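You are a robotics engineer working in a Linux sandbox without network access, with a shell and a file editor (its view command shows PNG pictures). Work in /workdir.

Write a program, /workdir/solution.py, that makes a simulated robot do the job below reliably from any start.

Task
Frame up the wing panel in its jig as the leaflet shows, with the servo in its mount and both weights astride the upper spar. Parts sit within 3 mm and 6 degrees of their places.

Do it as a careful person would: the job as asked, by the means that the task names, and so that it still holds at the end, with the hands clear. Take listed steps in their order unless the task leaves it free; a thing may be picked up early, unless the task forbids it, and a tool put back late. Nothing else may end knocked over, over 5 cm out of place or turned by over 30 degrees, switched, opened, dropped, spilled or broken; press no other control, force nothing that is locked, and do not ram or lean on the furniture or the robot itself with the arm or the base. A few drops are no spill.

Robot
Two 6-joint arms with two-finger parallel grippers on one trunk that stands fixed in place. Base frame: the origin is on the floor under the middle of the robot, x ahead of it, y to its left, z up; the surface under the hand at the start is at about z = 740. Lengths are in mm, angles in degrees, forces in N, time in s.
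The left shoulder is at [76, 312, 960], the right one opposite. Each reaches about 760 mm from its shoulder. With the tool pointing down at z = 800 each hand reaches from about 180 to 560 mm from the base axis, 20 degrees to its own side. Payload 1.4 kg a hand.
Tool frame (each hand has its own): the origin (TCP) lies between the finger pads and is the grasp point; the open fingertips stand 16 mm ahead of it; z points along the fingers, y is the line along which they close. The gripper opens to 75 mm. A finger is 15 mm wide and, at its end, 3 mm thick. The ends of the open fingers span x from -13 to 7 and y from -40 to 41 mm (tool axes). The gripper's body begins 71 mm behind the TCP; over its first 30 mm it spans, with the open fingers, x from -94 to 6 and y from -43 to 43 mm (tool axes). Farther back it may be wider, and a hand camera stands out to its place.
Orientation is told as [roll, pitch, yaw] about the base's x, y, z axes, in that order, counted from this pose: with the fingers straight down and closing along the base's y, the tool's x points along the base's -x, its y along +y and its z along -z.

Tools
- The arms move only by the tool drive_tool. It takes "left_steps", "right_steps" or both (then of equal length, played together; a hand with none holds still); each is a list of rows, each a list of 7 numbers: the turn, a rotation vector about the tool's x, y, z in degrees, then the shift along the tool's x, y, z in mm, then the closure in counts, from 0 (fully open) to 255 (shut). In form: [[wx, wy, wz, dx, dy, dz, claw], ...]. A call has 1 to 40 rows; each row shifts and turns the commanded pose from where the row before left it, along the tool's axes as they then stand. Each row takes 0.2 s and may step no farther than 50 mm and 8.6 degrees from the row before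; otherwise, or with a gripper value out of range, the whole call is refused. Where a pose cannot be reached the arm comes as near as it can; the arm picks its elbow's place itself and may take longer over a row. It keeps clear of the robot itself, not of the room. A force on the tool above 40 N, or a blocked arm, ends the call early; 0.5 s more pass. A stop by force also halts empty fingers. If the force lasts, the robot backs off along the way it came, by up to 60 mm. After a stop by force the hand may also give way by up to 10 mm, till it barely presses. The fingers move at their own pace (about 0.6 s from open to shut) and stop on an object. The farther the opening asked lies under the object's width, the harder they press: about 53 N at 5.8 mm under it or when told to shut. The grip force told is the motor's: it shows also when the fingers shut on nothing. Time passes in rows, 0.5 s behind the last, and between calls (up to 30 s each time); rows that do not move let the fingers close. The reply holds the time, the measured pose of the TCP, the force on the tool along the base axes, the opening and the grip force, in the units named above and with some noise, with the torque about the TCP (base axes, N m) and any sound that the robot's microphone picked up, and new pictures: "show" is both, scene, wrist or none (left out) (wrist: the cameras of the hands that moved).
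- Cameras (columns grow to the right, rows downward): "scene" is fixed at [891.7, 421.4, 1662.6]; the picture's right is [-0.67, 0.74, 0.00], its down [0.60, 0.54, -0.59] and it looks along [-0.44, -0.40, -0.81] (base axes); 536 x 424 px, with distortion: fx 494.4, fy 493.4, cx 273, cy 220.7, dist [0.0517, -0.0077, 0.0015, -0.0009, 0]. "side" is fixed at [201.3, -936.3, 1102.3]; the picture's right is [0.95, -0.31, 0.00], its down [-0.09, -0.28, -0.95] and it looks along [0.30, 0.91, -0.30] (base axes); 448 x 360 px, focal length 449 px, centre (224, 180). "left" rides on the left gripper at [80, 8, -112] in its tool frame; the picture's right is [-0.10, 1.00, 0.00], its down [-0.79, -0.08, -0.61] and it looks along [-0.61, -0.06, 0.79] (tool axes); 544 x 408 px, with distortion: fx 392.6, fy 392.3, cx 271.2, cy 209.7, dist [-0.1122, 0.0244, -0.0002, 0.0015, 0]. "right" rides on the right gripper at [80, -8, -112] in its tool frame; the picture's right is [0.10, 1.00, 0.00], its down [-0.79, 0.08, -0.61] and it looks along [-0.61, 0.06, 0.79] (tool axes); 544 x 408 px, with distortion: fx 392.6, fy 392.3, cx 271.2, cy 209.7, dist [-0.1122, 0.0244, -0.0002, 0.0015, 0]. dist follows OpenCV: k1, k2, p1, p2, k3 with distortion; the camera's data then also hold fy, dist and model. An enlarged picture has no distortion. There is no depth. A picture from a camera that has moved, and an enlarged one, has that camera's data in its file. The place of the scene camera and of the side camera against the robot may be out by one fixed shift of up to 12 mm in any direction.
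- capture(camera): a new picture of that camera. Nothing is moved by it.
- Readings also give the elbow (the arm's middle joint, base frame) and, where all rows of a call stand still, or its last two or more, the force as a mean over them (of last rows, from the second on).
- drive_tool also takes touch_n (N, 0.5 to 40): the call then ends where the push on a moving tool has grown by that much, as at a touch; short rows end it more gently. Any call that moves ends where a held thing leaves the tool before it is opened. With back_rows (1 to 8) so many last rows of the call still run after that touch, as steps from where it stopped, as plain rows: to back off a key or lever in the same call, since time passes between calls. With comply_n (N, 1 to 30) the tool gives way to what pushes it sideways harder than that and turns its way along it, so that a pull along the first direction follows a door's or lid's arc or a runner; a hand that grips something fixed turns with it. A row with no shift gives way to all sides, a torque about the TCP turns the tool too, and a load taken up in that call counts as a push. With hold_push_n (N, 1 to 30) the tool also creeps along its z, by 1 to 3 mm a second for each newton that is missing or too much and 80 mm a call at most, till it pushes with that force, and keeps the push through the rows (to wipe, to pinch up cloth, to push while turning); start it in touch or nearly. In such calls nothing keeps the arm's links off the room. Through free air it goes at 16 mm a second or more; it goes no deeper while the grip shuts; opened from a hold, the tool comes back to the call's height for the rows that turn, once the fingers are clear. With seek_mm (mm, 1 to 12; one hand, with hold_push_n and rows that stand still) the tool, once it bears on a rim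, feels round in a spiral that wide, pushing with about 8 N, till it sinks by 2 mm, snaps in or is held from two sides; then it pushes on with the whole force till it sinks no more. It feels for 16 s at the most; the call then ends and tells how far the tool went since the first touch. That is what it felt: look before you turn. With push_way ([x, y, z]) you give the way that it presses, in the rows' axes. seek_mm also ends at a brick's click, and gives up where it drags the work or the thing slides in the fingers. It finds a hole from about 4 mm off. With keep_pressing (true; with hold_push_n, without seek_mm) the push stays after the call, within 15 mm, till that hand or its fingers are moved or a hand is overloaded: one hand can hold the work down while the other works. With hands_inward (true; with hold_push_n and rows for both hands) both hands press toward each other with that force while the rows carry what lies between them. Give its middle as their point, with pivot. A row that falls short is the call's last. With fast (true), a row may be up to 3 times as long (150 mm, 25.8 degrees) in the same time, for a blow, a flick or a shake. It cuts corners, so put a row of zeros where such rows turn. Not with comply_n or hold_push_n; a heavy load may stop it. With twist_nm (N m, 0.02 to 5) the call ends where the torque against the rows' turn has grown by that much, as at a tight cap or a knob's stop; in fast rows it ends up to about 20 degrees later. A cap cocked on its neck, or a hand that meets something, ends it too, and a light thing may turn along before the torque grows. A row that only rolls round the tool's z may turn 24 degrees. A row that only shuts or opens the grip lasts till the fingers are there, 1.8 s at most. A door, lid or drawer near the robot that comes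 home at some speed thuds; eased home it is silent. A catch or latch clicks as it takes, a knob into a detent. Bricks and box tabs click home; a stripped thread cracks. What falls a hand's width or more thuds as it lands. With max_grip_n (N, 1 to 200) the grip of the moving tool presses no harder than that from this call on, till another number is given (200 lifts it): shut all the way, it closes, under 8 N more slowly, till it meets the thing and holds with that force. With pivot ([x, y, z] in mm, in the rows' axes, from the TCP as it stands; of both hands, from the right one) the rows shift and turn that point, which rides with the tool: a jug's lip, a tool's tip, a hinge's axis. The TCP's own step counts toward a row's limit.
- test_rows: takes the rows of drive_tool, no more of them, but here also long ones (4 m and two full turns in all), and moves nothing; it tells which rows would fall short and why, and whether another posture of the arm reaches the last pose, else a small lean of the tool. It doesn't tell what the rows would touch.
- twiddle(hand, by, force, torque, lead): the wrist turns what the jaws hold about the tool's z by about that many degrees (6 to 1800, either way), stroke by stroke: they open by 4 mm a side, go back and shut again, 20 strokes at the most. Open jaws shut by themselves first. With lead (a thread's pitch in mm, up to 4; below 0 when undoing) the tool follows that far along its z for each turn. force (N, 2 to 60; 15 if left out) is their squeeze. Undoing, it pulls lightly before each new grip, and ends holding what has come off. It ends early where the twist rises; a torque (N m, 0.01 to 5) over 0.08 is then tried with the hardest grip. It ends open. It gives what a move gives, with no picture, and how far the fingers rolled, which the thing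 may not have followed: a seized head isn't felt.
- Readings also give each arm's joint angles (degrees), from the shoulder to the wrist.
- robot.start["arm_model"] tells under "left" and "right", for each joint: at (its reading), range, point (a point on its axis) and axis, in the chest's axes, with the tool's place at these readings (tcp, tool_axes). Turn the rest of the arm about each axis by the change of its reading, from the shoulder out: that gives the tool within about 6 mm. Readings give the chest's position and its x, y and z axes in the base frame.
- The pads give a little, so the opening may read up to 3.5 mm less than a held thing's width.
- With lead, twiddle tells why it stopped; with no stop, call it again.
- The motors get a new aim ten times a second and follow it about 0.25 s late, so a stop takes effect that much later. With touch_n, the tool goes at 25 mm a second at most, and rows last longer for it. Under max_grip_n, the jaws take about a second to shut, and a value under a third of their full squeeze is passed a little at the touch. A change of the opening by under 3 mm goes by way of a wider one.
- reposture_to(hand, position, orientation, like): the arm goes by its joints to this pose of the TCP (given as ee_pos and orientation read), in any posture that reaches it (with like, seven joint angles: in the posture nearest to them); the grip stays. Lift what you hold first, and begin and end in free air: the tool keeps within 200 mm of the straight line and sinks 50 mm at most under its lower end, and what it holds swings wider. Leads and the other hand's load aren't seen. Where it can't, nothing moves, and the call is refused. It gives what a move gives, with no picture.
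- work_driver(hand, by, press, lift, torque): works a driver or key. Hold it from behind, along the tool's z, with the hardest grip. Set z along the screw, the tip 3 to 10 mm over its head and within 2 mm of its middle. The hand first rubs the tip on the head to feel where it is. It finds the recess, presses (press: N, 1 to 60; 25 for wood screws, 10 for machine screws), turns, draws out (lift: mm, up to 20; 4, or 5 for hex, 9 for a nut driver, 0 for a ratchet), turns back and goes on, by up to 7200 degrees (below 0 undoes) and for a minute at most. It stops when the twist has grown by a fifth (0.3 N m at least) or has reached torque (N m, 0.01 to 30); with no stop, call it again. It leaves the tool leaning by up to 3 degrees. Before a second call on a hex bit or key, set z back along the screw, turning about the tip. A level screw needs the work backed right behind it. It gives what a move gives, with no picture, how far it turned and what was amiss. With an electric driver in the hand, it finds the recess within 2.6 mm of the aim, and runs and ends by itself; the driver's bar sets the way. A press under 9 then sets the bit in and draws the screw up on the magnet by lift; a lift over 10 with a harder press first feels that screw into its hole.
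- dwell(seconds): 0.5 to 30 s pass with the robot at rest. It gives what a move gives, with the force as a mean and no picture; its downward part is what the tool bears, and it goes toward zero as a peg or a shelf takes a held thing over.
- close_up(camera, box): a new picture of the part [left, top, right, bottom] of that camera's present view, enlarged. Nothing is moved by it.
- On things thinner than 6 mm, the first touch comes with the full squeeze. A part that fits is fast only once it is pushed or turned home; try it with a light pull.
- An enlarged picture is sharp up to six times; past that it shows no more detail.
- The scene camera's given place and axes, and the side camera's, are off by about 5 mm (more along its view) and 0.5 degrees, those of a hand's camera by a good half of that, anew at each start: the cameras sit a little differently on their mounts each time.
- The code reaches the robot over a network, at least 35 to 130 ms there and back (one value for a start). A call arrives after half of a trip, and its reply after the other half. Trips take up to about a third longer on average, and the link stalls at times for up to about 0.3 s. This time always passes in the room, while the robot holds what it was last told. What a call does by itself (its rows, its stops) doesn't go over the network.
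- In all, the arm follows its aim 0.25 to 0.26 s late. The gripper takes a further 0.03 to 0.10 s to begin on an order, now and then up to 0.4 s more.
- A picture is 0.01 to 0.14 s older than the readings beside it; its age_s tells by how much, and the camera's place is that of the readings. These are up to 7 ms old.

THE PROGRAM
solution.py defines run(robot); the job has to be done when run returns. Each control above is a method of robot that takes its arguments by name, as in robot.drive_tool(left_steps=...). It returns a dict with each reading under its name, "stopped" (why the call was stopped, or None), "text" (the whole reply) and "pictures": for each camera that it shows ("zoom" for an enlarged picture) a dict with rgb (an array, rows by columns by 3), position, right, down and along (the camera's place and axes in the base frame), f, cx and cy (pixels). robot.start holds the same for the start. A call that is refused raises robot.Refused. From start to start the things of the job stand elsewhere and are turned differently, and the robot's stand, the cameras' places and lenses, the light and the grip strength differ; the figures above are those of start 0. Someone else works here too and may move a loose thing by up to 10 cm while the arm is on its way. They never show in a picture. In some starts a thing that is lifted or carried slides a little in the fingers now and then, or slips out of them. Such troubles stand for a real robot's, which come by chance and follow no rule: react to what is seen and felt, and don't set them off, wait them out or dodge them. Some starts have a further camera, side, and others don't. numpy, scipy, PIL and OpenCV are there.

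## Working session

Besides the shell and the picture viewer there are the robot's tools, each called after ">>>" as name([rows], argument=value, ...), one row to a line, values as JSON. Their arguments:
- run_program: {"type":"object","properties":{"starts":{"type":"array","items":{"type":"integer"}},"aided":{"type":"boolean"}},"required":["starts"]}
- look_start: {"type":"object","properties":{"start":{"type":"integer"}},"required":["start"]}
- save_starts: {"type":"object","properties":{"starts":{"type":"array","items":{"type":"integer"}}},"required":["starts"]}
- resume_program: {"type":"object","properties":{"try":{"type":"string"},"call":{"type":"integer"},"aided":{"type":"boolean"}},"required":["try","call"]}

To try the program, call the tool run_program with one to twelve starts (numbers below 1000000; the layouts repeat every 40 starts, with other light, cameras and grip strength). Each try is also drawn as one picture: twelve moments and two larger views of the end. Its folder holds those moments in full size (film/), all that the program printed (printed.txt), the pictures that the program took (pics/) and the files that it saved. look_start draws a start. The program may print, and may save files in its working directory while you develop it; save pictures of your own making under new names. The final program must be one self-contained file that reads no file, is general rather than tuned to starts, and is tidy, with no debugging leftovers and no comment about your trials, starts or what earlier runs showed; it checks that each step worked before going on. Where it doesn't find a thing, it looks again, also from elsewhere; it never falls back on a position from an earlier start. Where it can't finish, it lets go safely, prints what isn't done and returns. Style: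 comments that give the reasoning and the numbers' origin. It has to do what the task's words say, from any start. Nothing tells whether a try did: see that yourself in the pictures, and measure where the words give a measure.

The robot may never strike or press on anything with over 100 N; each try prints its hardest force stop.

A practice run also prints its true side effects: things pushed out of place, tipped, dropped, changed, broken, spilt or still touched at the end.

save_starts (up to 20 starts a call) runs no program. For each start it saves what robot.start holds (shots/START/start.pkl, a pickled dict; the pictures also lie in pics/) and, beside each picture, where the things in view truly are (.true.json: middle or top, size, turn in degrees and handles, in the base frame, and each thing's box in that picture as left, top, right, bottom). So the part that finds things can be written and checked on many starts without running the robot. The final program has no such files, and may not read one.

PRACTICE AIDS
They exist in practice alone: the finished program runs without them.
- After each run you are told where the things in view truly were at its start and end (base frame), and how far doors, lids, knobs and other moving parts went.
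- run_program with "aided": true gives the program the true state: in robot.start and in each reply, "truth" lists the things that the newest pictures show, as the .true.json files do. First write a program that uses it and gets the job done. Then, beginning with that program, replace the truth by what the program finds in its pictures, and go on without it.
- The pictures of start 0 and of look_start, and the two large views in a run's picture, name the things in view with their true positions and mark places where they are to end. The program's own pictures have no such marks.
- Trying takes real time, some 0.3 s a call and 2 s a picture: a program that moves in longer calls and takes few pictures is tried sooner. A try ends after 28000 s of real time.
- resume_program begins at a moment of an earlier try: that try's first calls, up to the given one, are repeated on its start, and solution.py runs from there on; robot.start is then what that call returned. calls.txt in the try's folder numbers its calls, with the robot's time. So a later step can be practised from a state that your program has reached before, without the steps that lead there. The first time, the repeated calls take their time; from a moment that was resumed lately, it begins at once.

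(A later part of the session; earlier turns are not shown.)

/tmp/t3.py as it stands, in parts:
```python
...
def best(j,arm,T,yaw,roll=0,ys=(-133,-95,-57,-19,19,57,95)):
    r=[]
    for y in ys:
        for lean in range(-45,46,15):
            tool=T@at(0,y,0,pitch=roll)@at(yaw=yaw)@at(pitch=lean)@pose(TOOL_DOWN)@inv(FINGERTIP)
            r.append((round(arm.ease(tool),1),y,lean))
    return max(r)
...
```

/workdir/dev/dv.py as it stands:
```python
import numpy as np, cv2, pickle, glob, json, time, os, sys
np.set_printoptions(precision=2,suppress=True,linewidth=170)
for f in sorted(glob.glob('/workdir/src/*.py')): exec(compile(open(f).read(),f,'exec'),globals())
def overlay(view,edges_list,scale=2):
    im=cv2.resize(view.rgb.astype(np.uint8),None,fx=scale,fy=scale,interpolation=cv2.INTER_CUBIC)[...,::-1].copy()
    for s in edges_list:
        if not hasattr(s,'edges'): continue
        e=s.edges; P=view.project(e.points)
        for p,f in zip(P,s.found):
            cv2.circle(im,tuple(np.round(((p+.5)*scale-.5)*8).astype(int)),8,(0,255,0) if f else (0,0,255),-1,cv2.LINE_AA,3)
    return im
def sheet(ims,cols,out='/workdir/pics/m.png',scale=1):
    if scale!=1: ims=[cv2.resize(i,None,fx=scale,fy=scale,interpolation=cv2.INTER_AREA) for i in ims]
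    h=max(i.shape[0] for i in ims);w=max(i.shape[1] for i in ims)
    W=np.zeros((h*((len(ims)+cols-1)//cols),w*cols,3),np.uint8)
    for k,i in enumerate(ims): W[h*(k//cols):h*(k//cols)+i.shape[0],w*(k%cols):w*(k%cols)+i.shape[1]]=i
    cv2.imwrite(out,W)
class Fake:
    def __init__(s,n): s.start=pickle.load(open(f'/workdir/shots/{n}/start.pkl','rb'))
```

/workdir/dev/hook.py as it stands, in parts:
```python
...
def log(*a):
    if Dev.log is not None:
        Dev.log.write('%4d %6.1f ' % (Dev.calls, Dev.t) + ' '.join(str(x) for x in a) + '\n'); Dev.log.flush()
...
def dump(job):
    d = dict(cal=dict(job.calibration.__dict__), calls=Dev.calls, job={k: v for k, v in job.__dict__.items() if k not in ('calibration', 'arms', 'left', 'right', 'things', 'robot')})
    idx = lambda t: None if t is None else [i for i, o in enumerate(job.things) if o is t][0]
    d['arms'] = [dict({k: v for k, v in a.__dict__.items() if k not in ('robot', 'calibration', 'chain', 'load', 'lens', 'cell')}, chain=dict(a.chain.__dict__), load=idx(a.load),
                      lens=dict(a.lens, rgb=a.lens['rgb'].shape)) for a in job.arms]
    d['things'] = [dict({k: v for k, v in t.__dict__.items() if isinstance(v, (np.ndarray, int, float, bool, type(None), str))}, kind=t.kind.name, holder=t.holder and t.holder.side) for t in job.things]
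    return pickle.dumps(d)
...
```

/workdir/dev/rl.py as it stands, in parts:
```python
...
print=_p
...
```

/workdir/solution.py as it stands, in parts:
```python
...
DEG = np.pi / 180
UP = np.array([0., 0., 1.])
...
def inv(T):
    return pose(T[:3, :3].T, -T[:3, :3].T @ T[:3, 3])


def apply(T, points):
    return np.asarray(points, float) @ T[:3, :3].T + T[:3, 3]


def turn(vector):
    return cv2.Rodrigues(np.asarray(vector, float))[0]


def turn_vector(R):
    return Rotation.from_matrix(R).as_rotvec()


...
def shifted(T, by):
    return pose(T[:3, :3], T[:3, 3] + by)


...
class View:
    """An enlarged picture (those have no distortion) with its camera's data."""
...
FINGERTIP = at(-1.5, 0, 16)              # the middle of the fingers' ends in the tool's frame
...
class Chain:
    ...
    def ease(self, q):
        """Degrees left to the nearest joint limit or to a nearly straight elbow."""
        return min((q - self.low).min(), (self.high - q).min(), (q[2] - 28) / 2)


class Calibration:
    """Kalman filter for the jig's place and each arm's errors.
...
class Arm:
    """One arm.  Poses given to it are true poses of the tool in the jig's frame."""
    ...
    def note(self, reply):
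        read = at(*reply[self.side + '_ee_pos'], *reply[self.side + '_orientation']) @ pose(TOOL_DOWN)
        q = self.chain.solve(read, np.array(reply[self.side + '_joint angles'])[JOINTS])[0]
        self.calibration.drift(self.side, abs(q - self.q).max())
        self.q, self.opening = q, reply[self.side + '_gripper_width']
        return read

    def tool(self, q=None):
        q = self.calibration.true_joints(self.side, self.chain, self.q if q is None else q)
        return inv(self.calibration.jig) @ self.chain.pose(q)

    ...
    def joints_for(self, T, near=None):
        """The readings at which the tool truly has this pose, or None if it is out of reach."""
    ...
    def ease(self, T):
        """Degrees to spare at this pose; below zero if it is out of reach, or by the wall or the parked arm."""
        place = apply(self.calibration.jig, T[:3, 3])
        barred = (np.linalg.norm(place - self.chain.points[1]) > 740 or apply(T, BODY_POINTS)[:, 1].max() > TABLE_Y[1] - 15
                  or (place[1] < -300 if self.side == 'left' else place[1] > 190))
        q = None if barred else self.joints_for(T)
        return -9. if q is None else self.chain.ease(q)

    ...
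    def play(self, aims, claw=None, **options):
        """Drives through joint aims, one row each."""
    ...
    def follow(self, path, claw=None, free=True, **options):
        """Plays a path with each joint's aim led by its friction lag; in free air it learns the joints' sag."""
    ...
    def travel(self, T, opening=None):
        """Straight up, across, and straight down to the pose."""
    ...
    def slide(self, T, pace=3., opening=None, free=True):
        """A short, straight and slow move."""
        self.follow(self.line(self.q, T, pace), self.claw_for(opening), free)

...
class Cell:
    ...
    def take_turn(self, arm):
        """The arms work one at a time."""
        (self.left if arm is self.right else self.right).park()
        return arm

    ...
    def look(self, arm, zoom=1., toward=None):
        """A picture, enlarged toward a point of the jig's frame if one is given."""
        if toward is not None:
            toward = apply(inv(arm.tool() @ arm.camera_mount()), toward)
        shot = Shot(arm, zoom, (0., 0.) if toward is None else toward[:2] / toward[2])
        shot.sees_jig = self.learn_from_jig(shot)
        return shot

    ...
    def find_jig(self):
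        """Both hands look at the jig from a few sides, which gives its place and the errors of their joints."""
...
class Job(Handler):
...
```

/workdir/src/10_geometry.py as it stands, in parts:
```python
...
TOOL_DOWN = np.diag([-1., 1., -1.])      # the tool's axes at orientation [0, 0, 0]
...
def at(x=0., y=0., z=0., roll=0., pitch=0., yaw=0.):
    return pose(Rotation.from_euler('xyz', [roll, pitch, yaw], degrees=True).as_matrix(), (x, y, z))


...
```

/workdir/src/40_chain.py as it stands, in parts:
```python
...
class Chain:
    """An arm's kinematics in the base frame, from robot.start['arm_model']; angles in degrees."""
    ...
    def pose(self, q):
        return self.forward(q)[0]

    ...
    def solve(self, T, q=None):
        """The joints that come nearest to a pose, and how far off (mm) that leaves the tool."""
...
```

```bash
cd /workdir; python3 - <<'EOF'
exec(open('/workdir/dev/rl.py').read())
D=pickle.load(open('runs/008_start2/log.pkl','rb')); ch=Chain(Fake(2).start['arm_model']['right'],np.array([0,0,960.])); qt=ch.solve(at(440,-160,850,0,-8,0)@pose(TOOL_DOWN))[0]
for t,a,q,F in D[8:45]:
    A=ch.pose(qt+a);T=ch.pose(qt+q); print('%.1f'%t,a[1:4],q,T[:3,3]-(440,-160,850),A[:3,3]-(440,-160,850),F)
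D=pickle.load(open('runs/015_start2/log.pkl','rb')); print(np.array(D['small1'])[:14,:16])
EOF
```

```text
12.1 [0.52 0.44 0.4 ] [0.06 0.52 0.33 0.36 0.13 0.21] [-4.2 -1.3 -4.7] [-5.12 -0.94 -5.17] [4.5, 0.7, 0.9]
12.9 [0.59 0.5  0.45] [0.13 0.59 0.35 0.47 0.07 0.29] [-5.1 -0.8 -5.2] [-5.77 -1.06 -5.8 ] [0.6, -0.4, 0.5]
13.7 [0.65 0.55 0.5 ] [-0.07  0.61  0.24  0.65  0.04  0.29] [-4.8 -2.1 -4.9] [-6.41 -1.19 -6.44] [3.9, 0.8, -0.9]
14.5 [0.72 0.61 0.55] [0.1  0.68 0.43 0.61 0.06 0.27] [-6.2 -1.4 -6.1] [-7.06 -1.31 -7.07] [-0.6, 0.1, 1.3]
15.3 [0.78 0.66 0.6 ] [0.12 0.63 0.99 0.32 0.09 0.29] [-8. -2. -8.] [-7.7  -1.44 -7.7 ] [0.8, -0.3, -0.2]
16.1 [0.84 0.72 0.65] [0.18 0.72 0.92 0.3  0.42 0.36] [-7.6 -2.3 -8.4] [-8.35 -1.56 -8.33] [2.4, -0.6, -0.7]
16.9 [0.91 0.77 0.7 ] [0.25 0.8  0.9  0.38 0.47 0.33] [-8.  -2.2 -8.8] [-9.   -1.69 -8.95] [-0.4, 0.2, 0.0]
17.7 [0.98 0.83 0.75] [0.25 0.83 0.86 0.4  0.47 0.34] [-7.9 -2.1 -8.8] [-9.65 -1.82 -9.57] [-0.5, -0.8, 0.1]
18.5 [1.04 0.88 0.8 ] [0.25 0.83 0.86 0.4  0.47 0.34] [-7.9 -2.1 -8.8] [-10.3   -1.95 -10.19] [0.2, -0.2, 0.1]
19.3 [1.1  0.94 0.85] [0.21 1.37 0.48 1.07 0.43 0.82] [ -9.6  -2.5 -10.7] [-10.95  -2.08 -10.81] [-3.0, -2.5, -0.5]
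20.1 [1.17 0.99 0.9 ] [0.3  1.3  0.54 0.99 0.47 0.81] [ -9.6  -2.  -10.5] [-11.6   -2.21 -11.43] [1.1, -0.1, 0.2]
20.9 [1.23 1.05 0.95] [0.31 1.23 0.9  0.79 0.43 0.82] [-10.7  -2.2 -11.5] [-12.25  -2.35 -12.04] [1.0, 0.6, 0.5]
21.6 [1.3 1.1 1. ] [0.33 1.34 0.83 0.97 0.46 0.85] [-11.3  -2.3 -11.9] [-12.9   -2.48 -12.65] [-0.4, -0.8, 1.0]
22.4 [1.3 1.1 1. ] [0.34 1.27 0.92 0.86 0.5  0.86] [-11.2  -2.3 -11.8] [-12.9   -2.48 -12.65] [-0.4, -0.2, -0.2]
23.2 [1.23 1.05 0.95] [0.38 1.31 0.89 0.95 0.46 0.9 ] [-11.6  -2.  -11.9] [-12.25  -2.35 -12.04] [-2.2, -1.9, 0.4]
24.0 [1.17 0.99 0.9 ] [0.48 1.21 1.06 0.47 0.52 0.99] [-10.6  -1.  -12.1] [-11.6   -2.21 -11.43] [3.8, 0.9, -0.3]
24.8 [1.1  0.94 0.85] [0.22 1.36 1.02 0.68 0.5  0.94] [-10.9  -3.  -12.8] [-10.95  -2.08 -10.81] [-4.2, 0.2, -1.4]
25.6 [1.04 0.88 0.8 ] [0.4  1.28 1.08 0.47 0.47 0.91] [-10.7  -1.6 -12.6] [-10.3   -1.95 -10.19] [-0.2, 0.5, -1.1]
26.4 [0.98 0.83 0.75] [0.24 1.3  0.98 0.56 0.47 0.85] [-10.1  -2.6 -12.3] [-9.65 -1.82 -9.57] [-2.4, -0.9, 0.6]
27.2 [0.91 0.77 0.7 ] [0.36 1.22 0.78 0.61 0.44 0.86] [ -9.4  -1.4 -11. ] [-9.   -1.69 -8.95] [-1.1, -0.2, -0.1]
28.1 [0.84 0.72 0.65] [0.45 1.26 0.24 0.71 0.5  0.93] [-7.1 -0.  -9.2] [-8.35 -1.56 -8.33] [5.1, 1.6, -0.5]
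28.9 [0.78 0.66 0.6 ] [0.35 1.3  0.49 0.73 0.48 0.85] [ -8.4  -1.2 -10.4] [-7.7  -1.44 -7.7 ] [-3.6, -1.4, -0.8]
29.7 [0.72 0.61 0.55] [0.29 1.32 0.37 0.71 0.48 0.49] [ -7.6  -1.6 -10.1] [-7.06 -1.31 -7.07] [-2.9, -1.1, -0.8]
30.5 [0.65 0.55 0.5 ] [0.25 1.09 0.63 0.33 0.39 0.43] [-7.  -1.5 -9.7] [-6.41 -1.19 -6.44] [2.8, 1.7, -0.3]
31.3 [0.59 0.5  0.45] [0.27 1.2  0.5  0.47 0.45 0.46] [-7.1 -1.5 -9.9] [-5.77 -1.06 -5.8 ] [-0.4, -0.5, -0.8]
32.1 [0.52 0.44 0.4 ] [0.26 1.1  0.29 0.56 0.42 0.44] [-6.1 -1.2 -8.4] [-5.12 -0.94 -5.17] [-0.2, -0.2, -0.2]
32.9 [0.45 0.39 0.35] [0.28 1.14 0.1  0.62 0.46 0.45] [-5.4 -0.9 -7.9] [-4.48 -0.82 -4.53] [0.0, -0.4, -0.3]
33.7 [0.39 0.33 0.3 ] [0.28 1.14 0.1  0.62 0.46 0.45] [-5.4 -0.9 -7.9] [-3.84 -0.7  -3.89] [0.4, 0.7, -0.9]
34.5 [0.33 0.28 0.25] [0.18 0.8  0.21 0.35 0.21 0.43] [-4.2 -0.5 -6.1] [-3.19 -0.58 -3.25] [0.7, -0.2, 0.5]
35.2 [0.26 0.22 0.2 ] [0.16 0.83 0.18 0.37 0.31 0.41] [-4.1 -0.9 -6.2] [-2.55 -0.46 -2.6 ] [0.1, 0.1, -1.6]
36.0 [0.2  0.17 0.15] [ 0.13  0.83 -0.16  0.48  0.28  0.38] [-2.7 -0.5 -4.9] [-1.91 -0.35 -1.95] [0.0, -0.4, -0.9]
36.8 [0.13 0.11 0.1 ] [ 0.22  0.72 -0.1   0.35  0.34  0.36] [-2.4 -0.  -4.4] [-1.28 -0.23 -1.31] [3.0, 1.4, -1.0]
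37.6 [0.06 0.06 0.05] [ 0.15  0.8  -0.29  0.45  0.34  0.39] [-1.8 -0.3 -4.2] [-0.64 -0.11 -0.65] [-0.4, 0.1, -0.4]
38.4 [0. 0. 0.] [ 0.05  0.35  0.09 -0.18  0.17  0.36] [-0.4 -0.  -2.8] [-0. -0. -0.] [0.3, 1.4, -0.7]
39.2 [-0.06 -0.06 -0.05] [ 0.05  0.43 -0.03 -0.04  0.14  0.37] [-0.5  0.1 -2.8] [0.64 0.11 0.66] [0.7, 0.6, -1.0]
40.0 [-0.13 -0.11 -0.1 ] [-0.    0.3  -0.07 -0.1   0.1   0.3 ] [ 0.3 -0.  -1.8] [1.27 0.23 1.31] [-0.2, 0.1, -1.1]
40.8 [-0.2  -0.17 -0.15] [-0.    0.34 -0.56  0.12  0.02 -0.11] [ 1.9  0.5 -0. ] [1.91 0.34 1.97] [-1.2, -0.8, -0.9]
[[  83.7     0.15   -0.48    0.08    0.21   -0.24    0.03  438.9  -158.5   862.8     0.3   -15.1     0.1     1.7     0.6     1.5 ]
 [  84.5    -0.03   -0.38   -0.01    0.29   -0.29   -0.04  439.3  -159.6   862.5     0.3   -15.      0.     -0.7     0.      0.  ]
 [  85.3    -0.03   -0.38   -0.01    0.29   -0.29   -0.04  439.3  -159.6   862.5     0.3   -15.      0.     -0.7    -0.8     0.  ]
 [  86.1    -0.03   -0.38   -0.01    0.29   -0.29   -0.04  439.3  -159.6   862.5     0.3   -15.      0.      0.     -0.2     1.  ]
 [  86.9    -0.04   -0.38    0.02    0.26   -0.29   -0.05  439.3  -159.7   862.4     0.3   -15.      0.     -1.1     0.3     0.1 ]
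 [  87.7    -0.04   -0.38    0.02    0.26   -0.29   -0.05  439.3  -159.7   862.4     0.3   -15.      0.     -0.9    -0.4     0.1 ]
 [  88.5    -0.08   -0.36   -0.03    0.2    -0.24   -0.    439.9  -159.9   862.5     0.3   -15.1    -0.1     0.1     0.2     0.2 ]
 [  89.3    -0.1    -0.37   -0.01    0.19   -0.25   -0.01  439.9  -160.    862.5     0.3   -15.1    -0.1    -1.2     0.2    -0.4 ]
 [  90.1    -0.1    -0.37   -0.01    0.19   -0.25   -0.01  439.9  -160.    862.5     0.3   -15.1    -0.1    -1.4    -1.3     0.4 ]
 [  90.9    -0.04   -0.33    0.02    0.11   -0.26   -0.05  439.8  -159.6   862.1     0.3   -15.1     0.      1.2     0.9     0.7 ]
 [  91.7    -0.03   -0.29    0.02    0.07   -0.26   -0.05  439.9  -159.5   861.8     0.3   -15.1     0.      0.     -0.1     0.3 ]
 [  92.5    -0.02   -0.3     0.05    0.06   -0.26   -0.04  439.8  -159.5   861.8     0.3   -15.1     0.     -0.3    -0.4     0.  ]
 [  93.2    -0.02   -0.3     0.05    0.06   -0.26   -0.04  439.8  -159.5   861.8     0.3   -15.1     0.      0.2     0.2     0.7 ]
 [  94.     -0.02   -0.3     0.05    0.06   -0.26   -0.04  439.8  -159.5   861.8     0.3   -15.1     0.      0.1     1.1    -0.1 ]]
```

```bash
cd /workdir; cat > dev/exp_jit.py <<'EOF'

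import pickle
def run(robot):
    np.set_printoptions(precision=2,suppress=True,linewidth=170)
    cal=Calibration(); arm=Arm(robot,'right',cal); ch=arm.chain; D=[]
    qt=ch.solve(at(440,-80,830,0,-15,0)@pose(TOOL_DOWN))[0]
    arm.play([arm.q+(qt-arm.q)*s for s in np.linspace(0,1,12)])
    rng=np.random.default_rng(1); drive=robot.drive_tool; last={}
    class P:
        def drive_tool(s,**k): last['r']=drive(**k); return last['r']
    arm.robot=P()
    def rec(tag,r):
        arm.note(r); D.append((tag,np.r_[r['t'],arm.aimed-qt,arm.q-qt,r['right_ee_pos'],r['right_ft_force']]))
    for k in range(30):
        step=rng.normal(size=6)*(0,0,0,.5,.5,.5)
        arm.follow([arm.q+step/2,arm.q+step]); rec('step',last['r'])
        if k<5:
            for i in range(9):
                r=robot.close_up(camera='right',box=[200,200,260,245]); T=View(r['pictures']['zoom']).told@inv(arm.mount)
                D.append(('pic',np.r_[r.get('t',0),arm.aimed-qt,ch.solve(T,qt)[0]-qt,T[:3,3],0,0,0]))
        for i in range(4): rec('dwell',robot.dwell(seconds=.5))
    pickle.dump(D,open('log.pkl','wb'))
EOF
cat src/*.py dev/exp_jit.py > solution.py
```

```text
(no output)
```

>>> run_program(starts=[0])

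```text
start 0: the program ran to its end; ended at 160 s after 196 calls; force stops 0; side effects: none; picture: runs/016_start0/film.png
truly, at the start (base frame, mm): brown root rib middle [502.0, 197.0, 766.0], turned -90.0 degrees; brown root rib middle [502.0, 337.0, 766.0], turned -90.0 degrees; balsa rib middle [502.0, 365.0, 766.0], turned -90.0 degrees; balsa rib middle [502.0, 141.0, 766.0], turned -90.0 degrees; orange servo rib middle [502.0, 281.0, 766.0], turned -90.0 degrees; orange servo rib middle [502.0, 169.0, 766.0], turned -90.0 degrees; balsa rib middle [502.0, 253.0, 766.0], turned -90.0 degrees; balsa rib middle [502.0, 309.0, 766.0], turned -90.0 degrees; balsa rib middle [502.0, 225.0, 766.0], turned -90.0 degrees; spruce spar middle [432.0, -282.0, 768.0], turned 0.0 degrees; spruce spar middle [432.0, -356.0, 768.0], turned 0.0 degrees; carbon spar middle [432.0, -319.0, 767.0], turned 0.0 degrees; carbon spar middle [432.0, -393.0, 767.0], turned 0.0 degrees; leading edge strip middle [432.0, -430.0, 770.0], turned 0.0 degrees; trailing edge strip middle [432.0, -474.0, 768.0], turned 0.0 degrees; servo mount middle [264.0, -239.0, 757.0], turned 40.0 degrees
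truly, at the end (base frame, mm): brown root rib middle [502.0, 197.0, 766.0], turned -90.0 degrees; brown root rib middle [502.0, 337.0, 766.0], turned -90.0 degrees; balsa rib middle [502.0, 365.0, 766.0], turned -90.0 degrees; balsa rib middle [502.0, 141.0, 766.0], turned -90.0 degrees; orange servo rib middle [502.0, 281.0, 766.0], turned -90.0 degrees; orange servo rib middle [502.0, 169.0, 766.0], turned -90.0 degrees; balsa rib middle [502.0, 253.0, 766.0], turned -90.0 degrees; balsa rib middle [502.0, 309.0, 766.0], turned -90.0 degrees; balsa rib middle [502.0, 225.0, 766.0], turned -90.0 degrees; spruce spar middle [432.0, -282.0, 768.0], turned 0.0 degrees; spruce spar middle [432.0, -356.0, 768.0], turned 0.0 degrees; carbon spar middle [432.0, -319.0, 767.0], turned 0.0 degrees; carbon spar middle [432.0, -393.0, 767.0], turned 0.0 degrees; leading edge strip middle [432.0, -430.0, 770.0], turned 0.0 degrees; trailing edge strip middle [432.0, -474.0, 768.0], turned 0.0 degrees; servo mount middle [264.0, -239.0, 757.0], turned 40.0 degrees
```

```bash
cd /workdir; python3 - <<'EOF'
import pickle,numpy as np
np.set_printoptions(precision=2,suppress=True,linewidth=170)
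D=pickle.load(open('runs/016_start0/log.pkl','rb'))
for t,v in D[:42]+D[70:105]: print(t[:4],'%.1f'%v[0],v[1:7] if t=='step' else '',v[7:13],(v[13:16]-(440,-80,830)).round(1),v[16:] if t!='pic' else '')
EOF
```

```text
step 3.9 [ 0.16  0.    0.   -1.13  0.69  0.91] [ 0.17  0.   -0.23 -0.82  0.4   0.7 ] [4.1 3.1 1.3] [0.6 0.3 0.1]
pic 0.0  [ 0.17  0.07 -0.31 -0.83  0.39  0.66] [4.4 3.2 1.2] 
pic 0.0  [ 0.17  0.07 -0.32 -0.82  0.4   0.65] [4.4 3.2 1.2] 
pic 0.0  [ 0.17  0.07 -0.32 -0.82  0.4   0.65] [4.4 3.2 1.2] 
pic 0.0  [ 0.17  0.07 -0.32 -0.82  0.4   0.65] [4.4 3.2 1.2] 
pic 0.0  [ 0.17  0.08 -0.31 -0.83  0.4   0.65] [4.4 3.2 1.1] 
pic 0.0  [ 0.16  0.07 -0.29 -0.84  0.4   0.64] [4.4 3.1 1.1] 
pic 0.0  [ 0.16  0.07 -0.29 -0.84  0.4   0.64] [4.4 3.1 1.1] 
pic 0.0  [ 0.16  0.07 -0.29 -0.84  0.4   0.64] [4.4 3.1 1.1] 
pic 0.0  [ 0.16  0.07 -0.29 -0.84  0.4   0.64] [4.4 3.1 1.1] 
dwel 5.4  [ 0.18 -0.02 -0.2  -0.83  0.4   0.7 ] [4.  3.1 1.3] [-0.2 -0.1  0.8]
dwel 6.5  [ 0.17  0.   -0.23 -0.82  0.4   0.7 ] [4.1 3.1 1.3] [0.3 0.5 1.6]
dwel 7.5  [ 0.17  0.   -0.23 -0.82  0.4   0.7 ] [4.1 3.1 1.3] [-0.5  0.4 -0.3]
dwel 8.6  [ 0.17  0.01 -0.22 -0.84  0.4   0.7 ] [4.1 3.1 1.2] [-0.8 -0.6  0.1]
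step 9.5 [ 0.16  0.    0.   -0.25  0.69  1.25] [ 0.15 -0.05  0.   -0.47  0.53  1.04] [2.  1.5 0.5] [2.7 2.  0.4]
pic 0.0  [ 0.16  0.05 -0.09 -0.39  0.49  1.03] [1.9 1.7 0.2] 
pic 0.0  [ 0.17  0.04 -0.07 -0.39  0.48  1.03] [1.8 1.7 0.2] 
pic 0.0  [ 0.17  0.04 -0.08 -0.38  0.48  1.03] [1.8 1.7 0.2] 
pic 0.0  [ 0.17  0.06 -0.08 -0.39  0.48  1.03] [1.8 1.7 0. ] 
pic 0.0  [ 0.17  0.06 -0.08 -0.39  0.48  1.02] [1.8 1.7 0. ] 
pic 0.0  [ 0.17  0.06 -0.08 -0.38  0.48  1.02] [1.8 1.7 0. ] 
pic 0.0  [ 0.17  0.06 -0.08 -0.38  0.48  1.02] [1.8 1.7 0. ] 
pic 0.0  [ 0.17  0.06 -0.08 -0.38  0.48  1.02] [1.8 1.7 0. ] 
pic 0.0  [ 0.17  0.06 -0.08 -0.38  0.48  1.02] [1.8 1.7 0. ] 
dwel 11.0  [ 0.17  0.08 -0.15 -0.3   0.57  1.08] [1.9 1.5 0.2] [ 0.1  0.6 -1.1]
dwel 12.1  [ 0.17  0.08 -0.15 -0.3   0.57  1.08] [1.9 1.5 0.2] [0.2 0.2 0.3]
dwel 13.1  [ 0.17  0.06 -0.12 -0.31  0.57  1.08] [1.8 1.5 0.2] [1.2 0.6 1.2]
dwel 14.2  [ 0.16  0.05 -0.1  -0.32  0.56  1.07] [1.8 1.4 0.2] [0.6 0.1 1.2]
step 15.1 [0.16 0.   0.   0.31 0.69 0.47] [ 0.11 -0.04  0.26 -0.18  0.48  0.5 ] [-0.3 -0.4 -0.8] [ 1.   0.7 -0.3]
pic 0.0  [ 0.12  0.03  0.16 -0.12  0.43  0.51] [-0.2 -0.2 -0.9] 
pic 0.0  [ 0.12  0.04  0.16 -0.12  0.44  0.51] [-0.3 -0.2 -0.9] 
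pic 0.0  [ 0.12  0.04  0.16 -0.12  0.44  0.51] [-0.3 -0.2 -0.9] 
pic 0.0  [ 0.12  0.04  0.16 -0.12  0.44  0.51] [-0.3 -0.2 -0.9] 
pic 0.0  [ 0.12  0.04  0.16 -0.11  0.43  0.51] [-0.3 -0.2 -0.9] 
pic 0.0  [ 0.12  0.04  0.16 -0.11  0.43  0.51] [-0.3 -0.2 -0.9] 
pic 0.0  [ 0.12  0.04  0.16 -0.11  0.43  0.51] [-0.3 -0.2 -0.9] 
pic 0.0  [ 0.12  0.04  0.16 -0.11  0.43  0.51] [-0.3 -0.2 -0.9] 
pic 0.0  [ 0.12  0.04  0.16 -0.11  0.43  0.51] [-0.3 -0.2 -0.9] 
dwel 16.6  [ 0.11 -0.04  0.26 -0.18  0.48  0.5 ] [-0.3 -0.4 -0.8] [ 0.8 -0.2 -0.6]
dwel 17.7  [ 0.11 -0.07  0.31 -0.2   0.47  0.5 ] [-0.4 -0.5 -0.8] [0.9 0.6 0.5]
dwel 18.7  [ 0.11 -0.07  0.31 -0.2   0.47  0.5 ] [-0.4 -0.5 -0.8] [1.7 1.  0.1]
dwel 19.8  [ 0.11 -0.07  0.31 -0.2   0.47  0.5 ] [-0.4 -0.5 -0.8] [ 1.4  1.  -0.4]
step 31.9 [0.16 0.   0.   0.83 2.24 2.15] [ 0.17 -0.03 -0.01  0.9   2.01  1.84] [-0.9 -4.4  0.1] [-0.7 -0.5  0.7]
dwel 32.9  [ 0.17 -0.01 -0.04  0.91  2.01  1.84] [-0.8 -4.4  0.1] [-0.4  0.  -0.6]
dwel 34.0  [ 0.17 -0.01 -0.04  0.91  2.01  1.84] [-0.8 -4.4  0.1] [-0.1 -0.3 -1. ]
dwel 35.0  [ 0.18 -0.01 -0.07  0.94  2.01  1.85] [-0.8 -4.3  0.2] [-1.3  0.2  0.2]
dwel 36.1  [ 0.17  0.01 -0.1   0.95  2.01  1.84] [-0.7 -4.3  0.2] [-0.2 -1.1 -0.5]
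step 37.1 [0.16 0.   0.   1.2  0.89 1.08] [ 0.33 -0.04  0.07  1.25  1.19  1.17] [-4.4 -2.8 -0.3] [-2.6 -1.5 -0.7]
dwel 38.2  [ 0.25 -0.05  0.14  1.2   1.19  1.19] [-4.2 -3.4 -0.5] [-0.6  0.4  0.5]
dwel 39.2  [ 0.25 -0.05  0.14  1.2   1.19  1.19] [-4.2 -3.4 -0.5] [ 0.6  0.2 -0.3]
dwel 40.3  [ 0.25 -0.05  0.14  1.2   1.19  1.19] [-4.2 -3.4 -0.5] [ 0.5 -0.4  1.2]
dwel 41.3  [ 0.25 -0.05  0.14  1.2   1.19  1.19] [-4.2 -3.4 -0.5] [0.  0.1 0.3]
step 42.3 [0.16 0.   0.   1.32 0.89 0.68] [0.19 0.01 0.1  1.25 1.13 0.76] [-4.2 -4.  -0.8] [ 1.5  0.2 -0.5]
dwel 43.3  [ 0.2  -0.    0.14  1.22  1.14  0.76] [-4.3 -4.  -0.9] [-0.2  0.   0.1]
dwel 44.4  [ 0.19 -0.01  0.16  1.21  1.13  0.75] [-4.3 -4.1 -0.9] [0.2 0.1 0.8]
dwel 45.6  [ 0.19 -0.01  0.16  1.21  1.13  0.75] [-4.3 -4.1 -0.9] [ 0.4  0.6 -0.4]
dwel 46.6  [ 0.19 -0.01  0.16  1.21  1.13  0.75] [-4.3 -4.1 -0.9] [ 1.3  0.7 -0.3]
step 47.6 [0.16 0.   0.   0.07 1.93 0.33] [ 0.2  -0.02  0.06  0.29  1.76  0.73] [ 0.5 -3.3 -0.1] [0.7 1.4 0.1]
dwel 48.6  [ 0.2  -0.01  0.07  0.27  1.76  0.73] [ 0.5 -3.3 -0.2] [0.5 0.4 0.1]
dwel 49.7  [ 0.19 -0.02  0.09  0.26  1.75  0.72] [ 0.5 -3.4 -0.2] [ 0.2 -0.5  0. ]
dwel 50.7  [ 0.19 -0.02  0.09  0.26  1.75  0.72] [ 0.5 -3.4 -0.2] [ 1.   0.5 -0.4]
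dwel 51.8  [ 0.19 -0.02  0.09  0.26  1.75  0.72] [ 0.5 -3.4 -0.2] [ 1.5  0.3 -0.2]
step 52.7 [0.16 0.   0.   0.07 0.6  0.28] [ 0.21 -0.01  0.17  0.22  1.06  0.45] [-0.9 -1.9 -0.7] [-1.1 -0.4 -0.7]
dwel 53.8  [ 0.22 -0.08  0.27  0.1   1.11  0.45] [-0.8 -1.9 -0.6] [-1.  -0.7 -0.1]
dwel 54.8  [ 0.22 -0.08  0.27  0.1   1.11  0.45] [-0.8 -1.9 -0.6] [-0.7 -0.2  1.3]
dwel 55.9  [ 0.22 -0.08  0.27  0.1   1.11  0.45] [-0.8 -1.9 -0.6] [-1.3 -0.3  0.3]
dwel 56.9  [ 0.22 -0.09  0.26  0.12  1.11  0.45] [-0.8 -1.9 -0.5] [-0.1  0.1 -0.1]
step 57.9 [ 0.16  0.    0.   -0.9   1.55 -0.01] [ 0.2  -0.08  0.41 -1.16  1.39  0.28] [ 3.6 -0.6 -0.8] [ 1.2  0.7 -0.2]
dwel 58.9  [ 0.18 -0.14  0.54 -1.28  1.3   0.25] [ 3.5 -0.6 -0.9] [ 0.9 -0.2  0.3]
dwel 60.0  [ 0.18 -0.14  0.54 -1.28  1.3   0.25] [ 3.5 -0.6 -0.9] [ 0.5 -0.4  0.3]
dwel 61.0  [ 0.18 -0.14  0.54 -1.28  1.3   0.25] [ 3.5 -0.6 -0.9] [-0.2  0.7  0.8]
dwel 62.0  [ 0.18 -0.14  0.54 -1.28  1.3   0.25] [ 3.5 -0.6 -0.9] [ 0.3  1.3 -0.3]
step 63.0 [ 0.16  0.    0.   -0.46  2.16 -0.16] [ 0.11 -0.12  0.36 -0.72  1.59  0.14] [ 3.  -2.6 -0.4] [ 1.3 -0.2 -0.4]
dwel 64.0  [ 0.11 -0.12  0.36 -0.72  1.59  0.14] [ 3.  -2.6 -0.4] [0.4 0.7 0.7]
dwel 65.1  [ 0.11 -0.12  0.36 -0.72  1.59  0.14] [ 3.  -2.6 -0.4] [-0.1  0.2  0. ]
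dwel 66.1  [ 0.11 -0.12  0.36 -0.72  1.59  0.14] [ 3.  -2.6 -0.4] [-0.3  0.7 -0.4]
dwel 67.2  [ 0.11 -0.12  0.36 -0.72  1.59  0.14] [ 3.  -2.6 -0.4] [0.1 0.4 0.1]
```

```bash
cd /workdir; cat > dev/exp_glide.py <<'EOF'

import pickle
def swing(arm,T,height):
    """joint offsets at the top which keep the fingertip on line but make all joints travel"""
    q=arm.joints_for(T,arm.q); top=arm.joints_for(shifted(T,UP*height),q); best=None
    tip=apply(T,FINGERTIP[:3,3])
    for a in range(0,360,30):
        for yaw in (-1,0,1):
            R=turn(np.array([2*np.cos(a*DEG),2*np.sin(a*DEG),yaw])*DEG)
            o=arm.joints_for(pose(R@T[:3,:3],tip+R@(T[:3,3]-tip)+UP*height),top)
            s=(abs(o-q)/[.6,1,1,1,1,1]).min()
            if best is None or s>best[0]: best=s,o-top
    return best
def run(robot):
    np.set_printoptions(precision=2,suppress=True,linewidth=170)
    job=Job(robot); job.find_jig(); arm=job.take_turn(job.right); D=[]; rng=np.random.default_rng(0)
    def err(T):
        A=arm.tool(); return np.r_[apply(A,FINGERTIP[:3,3])-apply(T,FINGERTIP[:3,3]),turn_vector(A[:3,:3]@T[:3,:3].T)/DEG]
    for k in range(20):
        mode='SP'[k%2]
        T=at(rng.uniform(-55,10),rng.uniform(-100,60),45,0,-15,(0,90,0,-90)[k//2%4])@pose(TOOL_DOWN); H=14
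        arm.travel(shifted(T,UP*H),8); job.look(arm)
        s,side=swing(arm,T,H); bias=None
        for n in range(4):
            if n<3:
                line=[arm.joints_for(shifted(T,UP*h),arm.q)+(side*h/H if mode=='S' else 0) for h in np.arange(H,-1,-2)]
                up=[arm.q+(line[0]-arm.q)*u for u in (.25,.5,.75)]
                if mode=='S':
                    sense=np.sign(line[-1]-line[0])
                    if bias is None: bias=arm.sag+sense*arm.LAG*.75
                    arm.play([q+bias-sense*arm.LAG*1.5 for q in up+line[:1]]+[q+bias for q in line])
                else: arm.follow(up+line)
                goal=T
            else:
                goal=shifted(T,-3*UP); 
                if mode=='S':
                    d=arm.joints_for(goal,arm.q)-arm.joints_for(T,arm.q); arm.play([arm.aimed+d/2,arm.aimed+d])
                else: arm.slide(shifted(arm.tool(),-3*UP),2)
            e0=err(goal); q0=arm.q.copy(); shot=job.look(arm); e1=err(goal); D.append((mode,k,n,e0,e1,s,arm.aimed-q0,line[-1]-line[0]))
            if mode=='S' and n<3: bias=bias+(line[-1]-q0)*(1 if n==0 else .6)
    pickle.dump(D,open('log.pkl','wb'))
EOF
cat src/*.py dev/exp_glide.py > solution.py
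```

```text
(no output)
```

>>> run_program(starts=[0])

```text
start 0: the program crashed; ended at 253 s after 156 calls; force stops 0; side effects: none; picture: runs/017_start0/film.png
truly, at the start (base frame, mm): brown root rib middle [502.0, 197.0, 766.0], turned -90.0 degrees; brown root rib middle [502.0, 337.0, 766.0], turned -90.0 degrees; balsa rib middle [502.0, 365.0, 766.0], turned -90.0 degrees; balsa rib middle [502.0, 141.0, 766.0], turned -90.0 degrees; orange servo rib middle [502.0, 281.0, 766.0], turned -90.0 degrees; orange servo rib middle [502.0, 169.0, 766.0], turned -90.0 degrees; balsa rib middle [502.0, 253.0, 766.0], turned -90.0 degrees; balsa rib middle [502.0, 309.0, 766.0], turned -90.0 degrees; balsa rib middle [502.0, 225.0, 766.0], turned -90.0 degrees; spruce spar middle [432.0, -282.0, 768.0], turned 0.0 degrees; spruce spar middle [432.0, -356.0, 768.0], turned 0.0 degrees; carbon spar middle [432.0, -319.0, 767.0], turned 0.0 degrees; carbon spar middle [432.0, -393.0, 767.0], turned 0.0 degrees; leading edge strip middle [432.0, -430.0, 770.0], turned 0.0 degrees; trailing edge strip middle [432.0, -474.0, 768.0], turned 0.0 degrees; servo mount middle [264.0, -239.0, 757.0], turned 40.0 degrees
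truly, at the end (base frame, mm): brown root rib middle [502.0, 197.0, 766.0], turned -90.0 degrees; brown root rib middle [502.0, 337.0, 766.0], turned -90.0 degrees; balsa rib middle [502.0, 365.0, 766.0], turned -90.0 degrees; balsa rib middle [502.0, 141.0, 766.0], turned -90.0 degrees; orange servo rib middle [502.0, 281.0, 766.0], turned -90.0 degrees; orange servo rib middle [502.0, 169.0, 766.0], turned -90.0 degrees; balsa rib middle [502.0, 253.0, 766.0], turned -90.0 degrees; balsa rib middle [502.0, 309.0, 766.0], turned -90.0 degrees; balsa rib middle [502.0, 225.0, 766.0], turned -90.0 degrees; spruce spar middle [432.0, -282.0, 768.0], turned 0.0 degrees; spruce spar middle [432.0, -356.0, 768.0], turned 0.0 degrees; carbon spar middle [432.0, -319.0, 767.0], turned 0.0 degrees; carbon spar middle [432.0, -393.0, 767.0], turned 0.0 degrees; leading edge strip middle [432.0, -430.0, 770.0], turned 0.0 degrees; trailing edge strip middle [432.0, -474.0, 768.0], turned 0.0 degrees; servo mount middle [264.0, -239.0, 757.0], turned 40.0 degrees
Traceback (most recent call last):
  File "solution.py", line 1757, in run
    arm.travel(shifted(T,UP*H),8); job.look(arm)
    ~~~~~~~~~~^^^^^^^^^^^^^^^^^^^
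  File "solution.py", line 937, in travel
    raise Trouble(f'the {self.side} arm cannot reach {T[:3, 3].round()}')
<run_path>.Trouble: the right arm cannot reach [-10.   4.  59.]
```

```bash
cd /workdir; python3 - <<'EOF'
import pickle,numpy as np
np.set_printoptions(precision=2,suppress=True,linewidth=170)
D=pickle.load(open('runs/017_start0/log.pkl','rb'))
for m in 'SP':
    for n in range(4):
        r=[d for d in D if d[0]==m and d[2]==n]; rms=lambda x:np.sqrt((np.array(x)**2).mean(0))
        print(m,n,'read',rms([d[3] for d in r]),'true',rms([d[4] for d in r]),'pic',rms([d[4]-d[3] for d in r]))
    print('cont',rms([b[4]-a[4] for a,b in zip(D,D[1:]) if a[0]==m and a[2]==2]))
for d in D[:48]:
    if d[0]=='S': print(d[1],d[2],d[4],'lag',d[6]*np.sign(d[7]),d[7] if d[2]==0 else '')
EOF
```

```text
Traceback (most recent call last):
  File "<stdin>", line 3, in <module>
FileNotFoundError: [Errno 2] No such file or directory: 'runs/017_start0/log.pkl'
```

```bash
cd /workdir; python3 - <<'EOF'
s=open('dev/exp_glide.py').read()
s=s.replace("""        T=at(rng.uniform(-55,10),rng.uniform(-100,60),45,0,-15,(0,90,0,-90)[k//2%4])@pose(TOOL_DOWN); H=14
""","""        pickle.dump(D,open('log.pkl','wb'))
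        while True:
            T=at(rng.uniform(-85,10),rng.uniform(-100,60),45,0,rng.choice([0,-15]),rng.choice([0,0,90,-90]))@pose(TOOL_DOWN); H=14
            if min(arm.ease(T),arm.ease(shifted(T,40*UP)))>6: break
""")
open('dev/exp_glide.py','w').write(s)
EOF
cat src/*.py dev/exp_glide.py > solution.py
cat > /tmp/an.py <<'EOF'
import pickle,numpy as np,sys,glob
np.set_printoptions(precision=2,suppress=True,linewidth=170)
D=pickle.load(open(glob.glob('/workdir/runs/'+sys.argv[1]+'*')[0]+'/log.pkl','rb'))
for m in sorted({d[0] for d in D}):
    for n in range(4):
        r=[d for d in D if d[0]==m and d[2]==n]; rms=lambda x:np.sqrt((np.array(x)**2).mean(0))
        print(m,n,'read',rms([d[3] for d in r]),'true',rms([d[4] for d in r]),'pic',rms([d[4]-d[3] for d in r]))
    print('cont',rms([b[4]-a[4] for a,b in zip(D,D[1:]) if a[0]==m and a[2]==2]))
for d in D[:48]:
    if d[0]=='S': print(d[1],d[2],d[4],'lag',d[6]*np.sign(d[7]),d[7] if d[2]==0 else '')
EOF
```

```text
(no output)
```

>>> run_program(starts=[0], aided=true)

```text
start 0: the program ran to its end; ended at 373 s after 218 calls; force stops 0; side effects: none; picture: runs/018_start0/film.png
truly, at the start (base frame, mm): brown root rib middle [502.0, 197.0, 766.0], turned -90.0 degrees; brown root rib middle [502.0, 337.0, 766.0], turned -90.0 degrees; balsa rib middle [502.0, 365.0, 766.0], turned -90.0 degrees; balsa rib middle [502.0, 141.0, 766.0], turned -90.0 degrees; orange servo rib middle [502.0, 281.0, 766.0], turned -90.0 degrees; orange servo rib middle [502.0, 169.0, 766.0], turned -90.0 degrees; balsa rib middle [502.0, 253.0, 766.0], turned -90.0 degrees; balsa rib middle [502.0, 309.0, 766.0], turned -90.0 degrees; balsa rib middle [502.0, 225.0, 766.0], turned -90.0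 degrees; spruce spar middle [432.0, -282.0, 768.0], turned 0.0 degrees; spruce spar middle [432.0, -356.0, 768.0], turned 0.0 degrees; carbon spar middle [432.0, -319.0, 767.0], turned 0.0 degrees; carbon spar middle [432.0, -393.0, 767.0], turned 0.0 degrees; leading edge strip middle [432.0, -430.0, 770.0], turned 0.0 degrees; trailing edge strip middle [432.0, -474.0, 768.0], turned 0.0 degrees; servo mount middle [264.0, -239.0, 757.0], turned 40.0 degrees
truly, at the end (base frame, mm): brown root rib middle [502.0, 197.0, 766.0], turned -90.0 degrees; brown root rib middle [502.0, 337.0, 766.0], turned -90.0 degrees; balsa rib middle [502.0, 365.0, 766.0], turned -90.0 degrees; balsa rib middle [502.0, 141.0, 766.0], turned -90.0 degrees; orange servo rib middle [502.0, 281.0, 766.0], turned -90.0 degrees; orange servo rib middle [502.0, 169.0, 766.0], turned -90.0 degrees; balsa rib middle [502.0, 253.0, 766.0], turned -90.0 degrees; balsa rib middle [502.0, 309.0, 766.0], turned -90.0 degrees; balsa rib middle [502.0, 225.0, 766.0], turned -90.0 degrees; spruce spar middle [432.0, -282.0, 768.0], turned 0.0 degrees; spruce spar middle [432.0, -356.0, 768.0], turned 0.0 degrees; carbon spar middle [432.0, -319.0, 767.0], turned 0.0 degrees; carbon spar middle [432.0, -393.0, 767.0], turned 0.0 degrees; leading edge strip middle [432.0, -430.0, 770.0], turned 0.0 degrees; trailing edge strip middle [432.0, -474.0, 768.0], turned 0.0 degrees; servo mount middle [264.0, -239.0, 757.0], turned 40.0 degrees
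```

```bash
python3 /tmp/an.py 018
```

```text
P 0 read [0.86 1.08 0.58 0.31 0.18 0.3 ] true [1.11 0.68 0.58 0.24 0.24 0.31] pic [0.56 0.67 0.42 0.1  0.15 0.13]
P 1 read [0.91 0.87 0.85 0.29 0.32 0.33] true [1.07 0.91 0.84 0.31 0.3  0.3 ] pic [0.62 0.72 0.13 0.09 0.12 0.13]
P 2 read [0.85 1.47 0.95 0.27 0.32 0.46] true [1.05 1.01 1.   0.23 0.36 0.46] pic [0.67 0.95 0.29 0.09 0.11 0.13]
P 3 read [0.98 0.95 1.46 0.25 0.31 0.45] true [1.41 1.02 1.57 0.22 0.35 0.46] pic [0.54 0.35 0.35 0.06 0.12 0.08]
cont [0.79 0.34 1.07 0.07 0.11 0.01]
S 0 read [0.72 1.11 0.88 0.17 0.22 0.19] true [1.2  0.64 1.05 0.16 0.25 0.14] pic [0.93 0.94 0.56 0.07 0.15 0.19]
S 1 read [1.25 0.94 1.51 0.17 0.3  0.19] true [1.15 0.91 1.52 0.18 0.27 0.22] pic [0.43 0.52 0.47 0.07 0.11 0.09]
S 2 read [1.36 0.6  1.22 0.14 0.21 0.11] true [1.13 0.77 1.31 0.14 0.19 0.09] pic [0.63 0.36 0.29 0.06 0.13 0.09]
S 3 read [1.34 0.95 1.27 0.12 0.23 0.13] true [1.07 0.7  1.18 0.15 0.17 0.07] pic [0.56 0.61 0.5  0.06 0.13 0.1 ]
cont [0.67 0.33 1.4  0.12 0.16 0.04]
0 0 [-0.39 -0.55  1.17 -0.06 -0.36 -0.04] lag [ 0.03  0.98 -0.48 -0.    0.41  0.51] [-0.7   1.38  0.96 -2.12 -2.01 -1.7 ]
0 1 [-0.56 -0.33 -2.18 -0.06  0.35  0.4 ] lag [ 0.04  0.57 -0.2   0.37  0.35  0.14] 
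0 2 [ 0.11  0.32 -1.29 -0.02  0.32 -0.01] lag [0.02 0.24 0.33 0.59 0.31 0.32] 
0 3 [ 1.34  0.82  0.86  0.09  0.02 -0.01] lag [0.04 0.44 0.52 0.65 0.33 0.33] 
2 0 [ 0.27 -1.13 -1.37 -0.18  0.35  0.01] lag [ 0.19 -0.    0.56  0.64  0.08 -0.01] [ 0.77  1.08  1.27 -2.06  2.37  1.3 ]
2 1 [ 0.85  0.75 -0.23  0.24 -0.22  0.23] lag [0.19 0.1  0.53 0.34 0.21 0.26] 
2 2 [-0.19  0.02 -0.76  0.01 -0.18 -0.05] lag [ 0.13  0.28 -0.18 -0.12 -0.01 -0.05] 
2 3 [ 0.28  0.26  0.81  0.15 -0.3  -0.01] lag [ 0.35  0.51  0.   -0.01  0.07  0.02] 
4 0 [-1.08  0.97  0.26 -0.02  0.25  0.3 ] lag [ 0.07  0.18 -0.15  0.07  0.35  0.42] [-0.49 -0.92  4.65 -5.12 -1.44 -1.5 ]
4 1 [-1.05  1.34  0.33 -0.13  0.04  0.34] lag [0.27 0.28 0.13 0.35 0.58 0.39] 
4 2 [ 0.4  -0.03 -0.06  0.07 -0.03  0.08] lag [ 0.09  0.22 -0.13 -0.01  0.65  0.23] 
4 3 [ 0.81  0.36  1.8   0.18 -0.18  0.07] lag [ 0.16  0.02 -0.01  0.17  0.64  0.29] 
6 0 [-0.75  0.42 -1.54 -0.19  0.36  0.03] lag [ 0.25  0.72 -0.35  0.02  0.53  0.38] [-0.9   1.19  1.58 -2.67 -2.29 -1.59]
6 1 [-1.55 -0.85  0.46  0.02 -0.2  -0.03] lag [ 0.54  1.21 -1.24 -0.6   0.83  0.48] 
6 2 [-0.32  1.48  0.43 -0.03  0.03  0.13] lag [ 0.46  0.9  -0.56 -0.24  0.92  0.51] 
6 3 [ 0.58  1.07 -0.35 -0.02 -0.08  0.04] lag [ 0.56  0.77 -0.62 -0.51  0.98  0.52] 
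8 0 [-3.08 -0.65 -0.72 -0.13  0.24  0.18] lag [ 0.13  1.69 -2.09 -0.76  0.45  0.19] [-0.78  0.94  1.57 -2.22 -2.25 -1.51]
8 1 [-0.74  0.86 -1.34  0.13  0.41 -0.05] lag [ 0.09  1.28 -1.8  -0.64  0.27  0.23] 
8 2 [ 1.9   1.58  2.11  0.19 -0.15  0.1 ] lag [ 0.1   1.28 -1.17 -0.46  0.42  0.13] 
8 3 [ 2.3   1.29  1.96  0.15 -0.09  0.1 ] lag [ 0.07  1.04 -0.68 -0.06  0.45  0.07] 
10 0 [-0.95 -0.14 -1.49 -0.06  0.09  0.13] lag [ 0.04  1.65 -2.   -0.9   0.38  0.26] [-0.67  1.    1.5  -2.44 -2.03 -1.67]
10 1 [ 1.8   0.6   3.05 -0.08 -0.38 -0.25] lag [ 0.11  1.76 -1.46 -0.52  0.71  0.59] 
10 2 [-0.37 -0.82 -2.19  0.03  0.22 -0.04] lag [-0.05  1.63 -1.9  -0.89  0.45  0.43] 
10 3 [ 0.03 -0.6  -0.71  0.03  0.18 -0.03] lag [ 0.04  1.56 -1.51 -0.53  0.54  0.42] 
```

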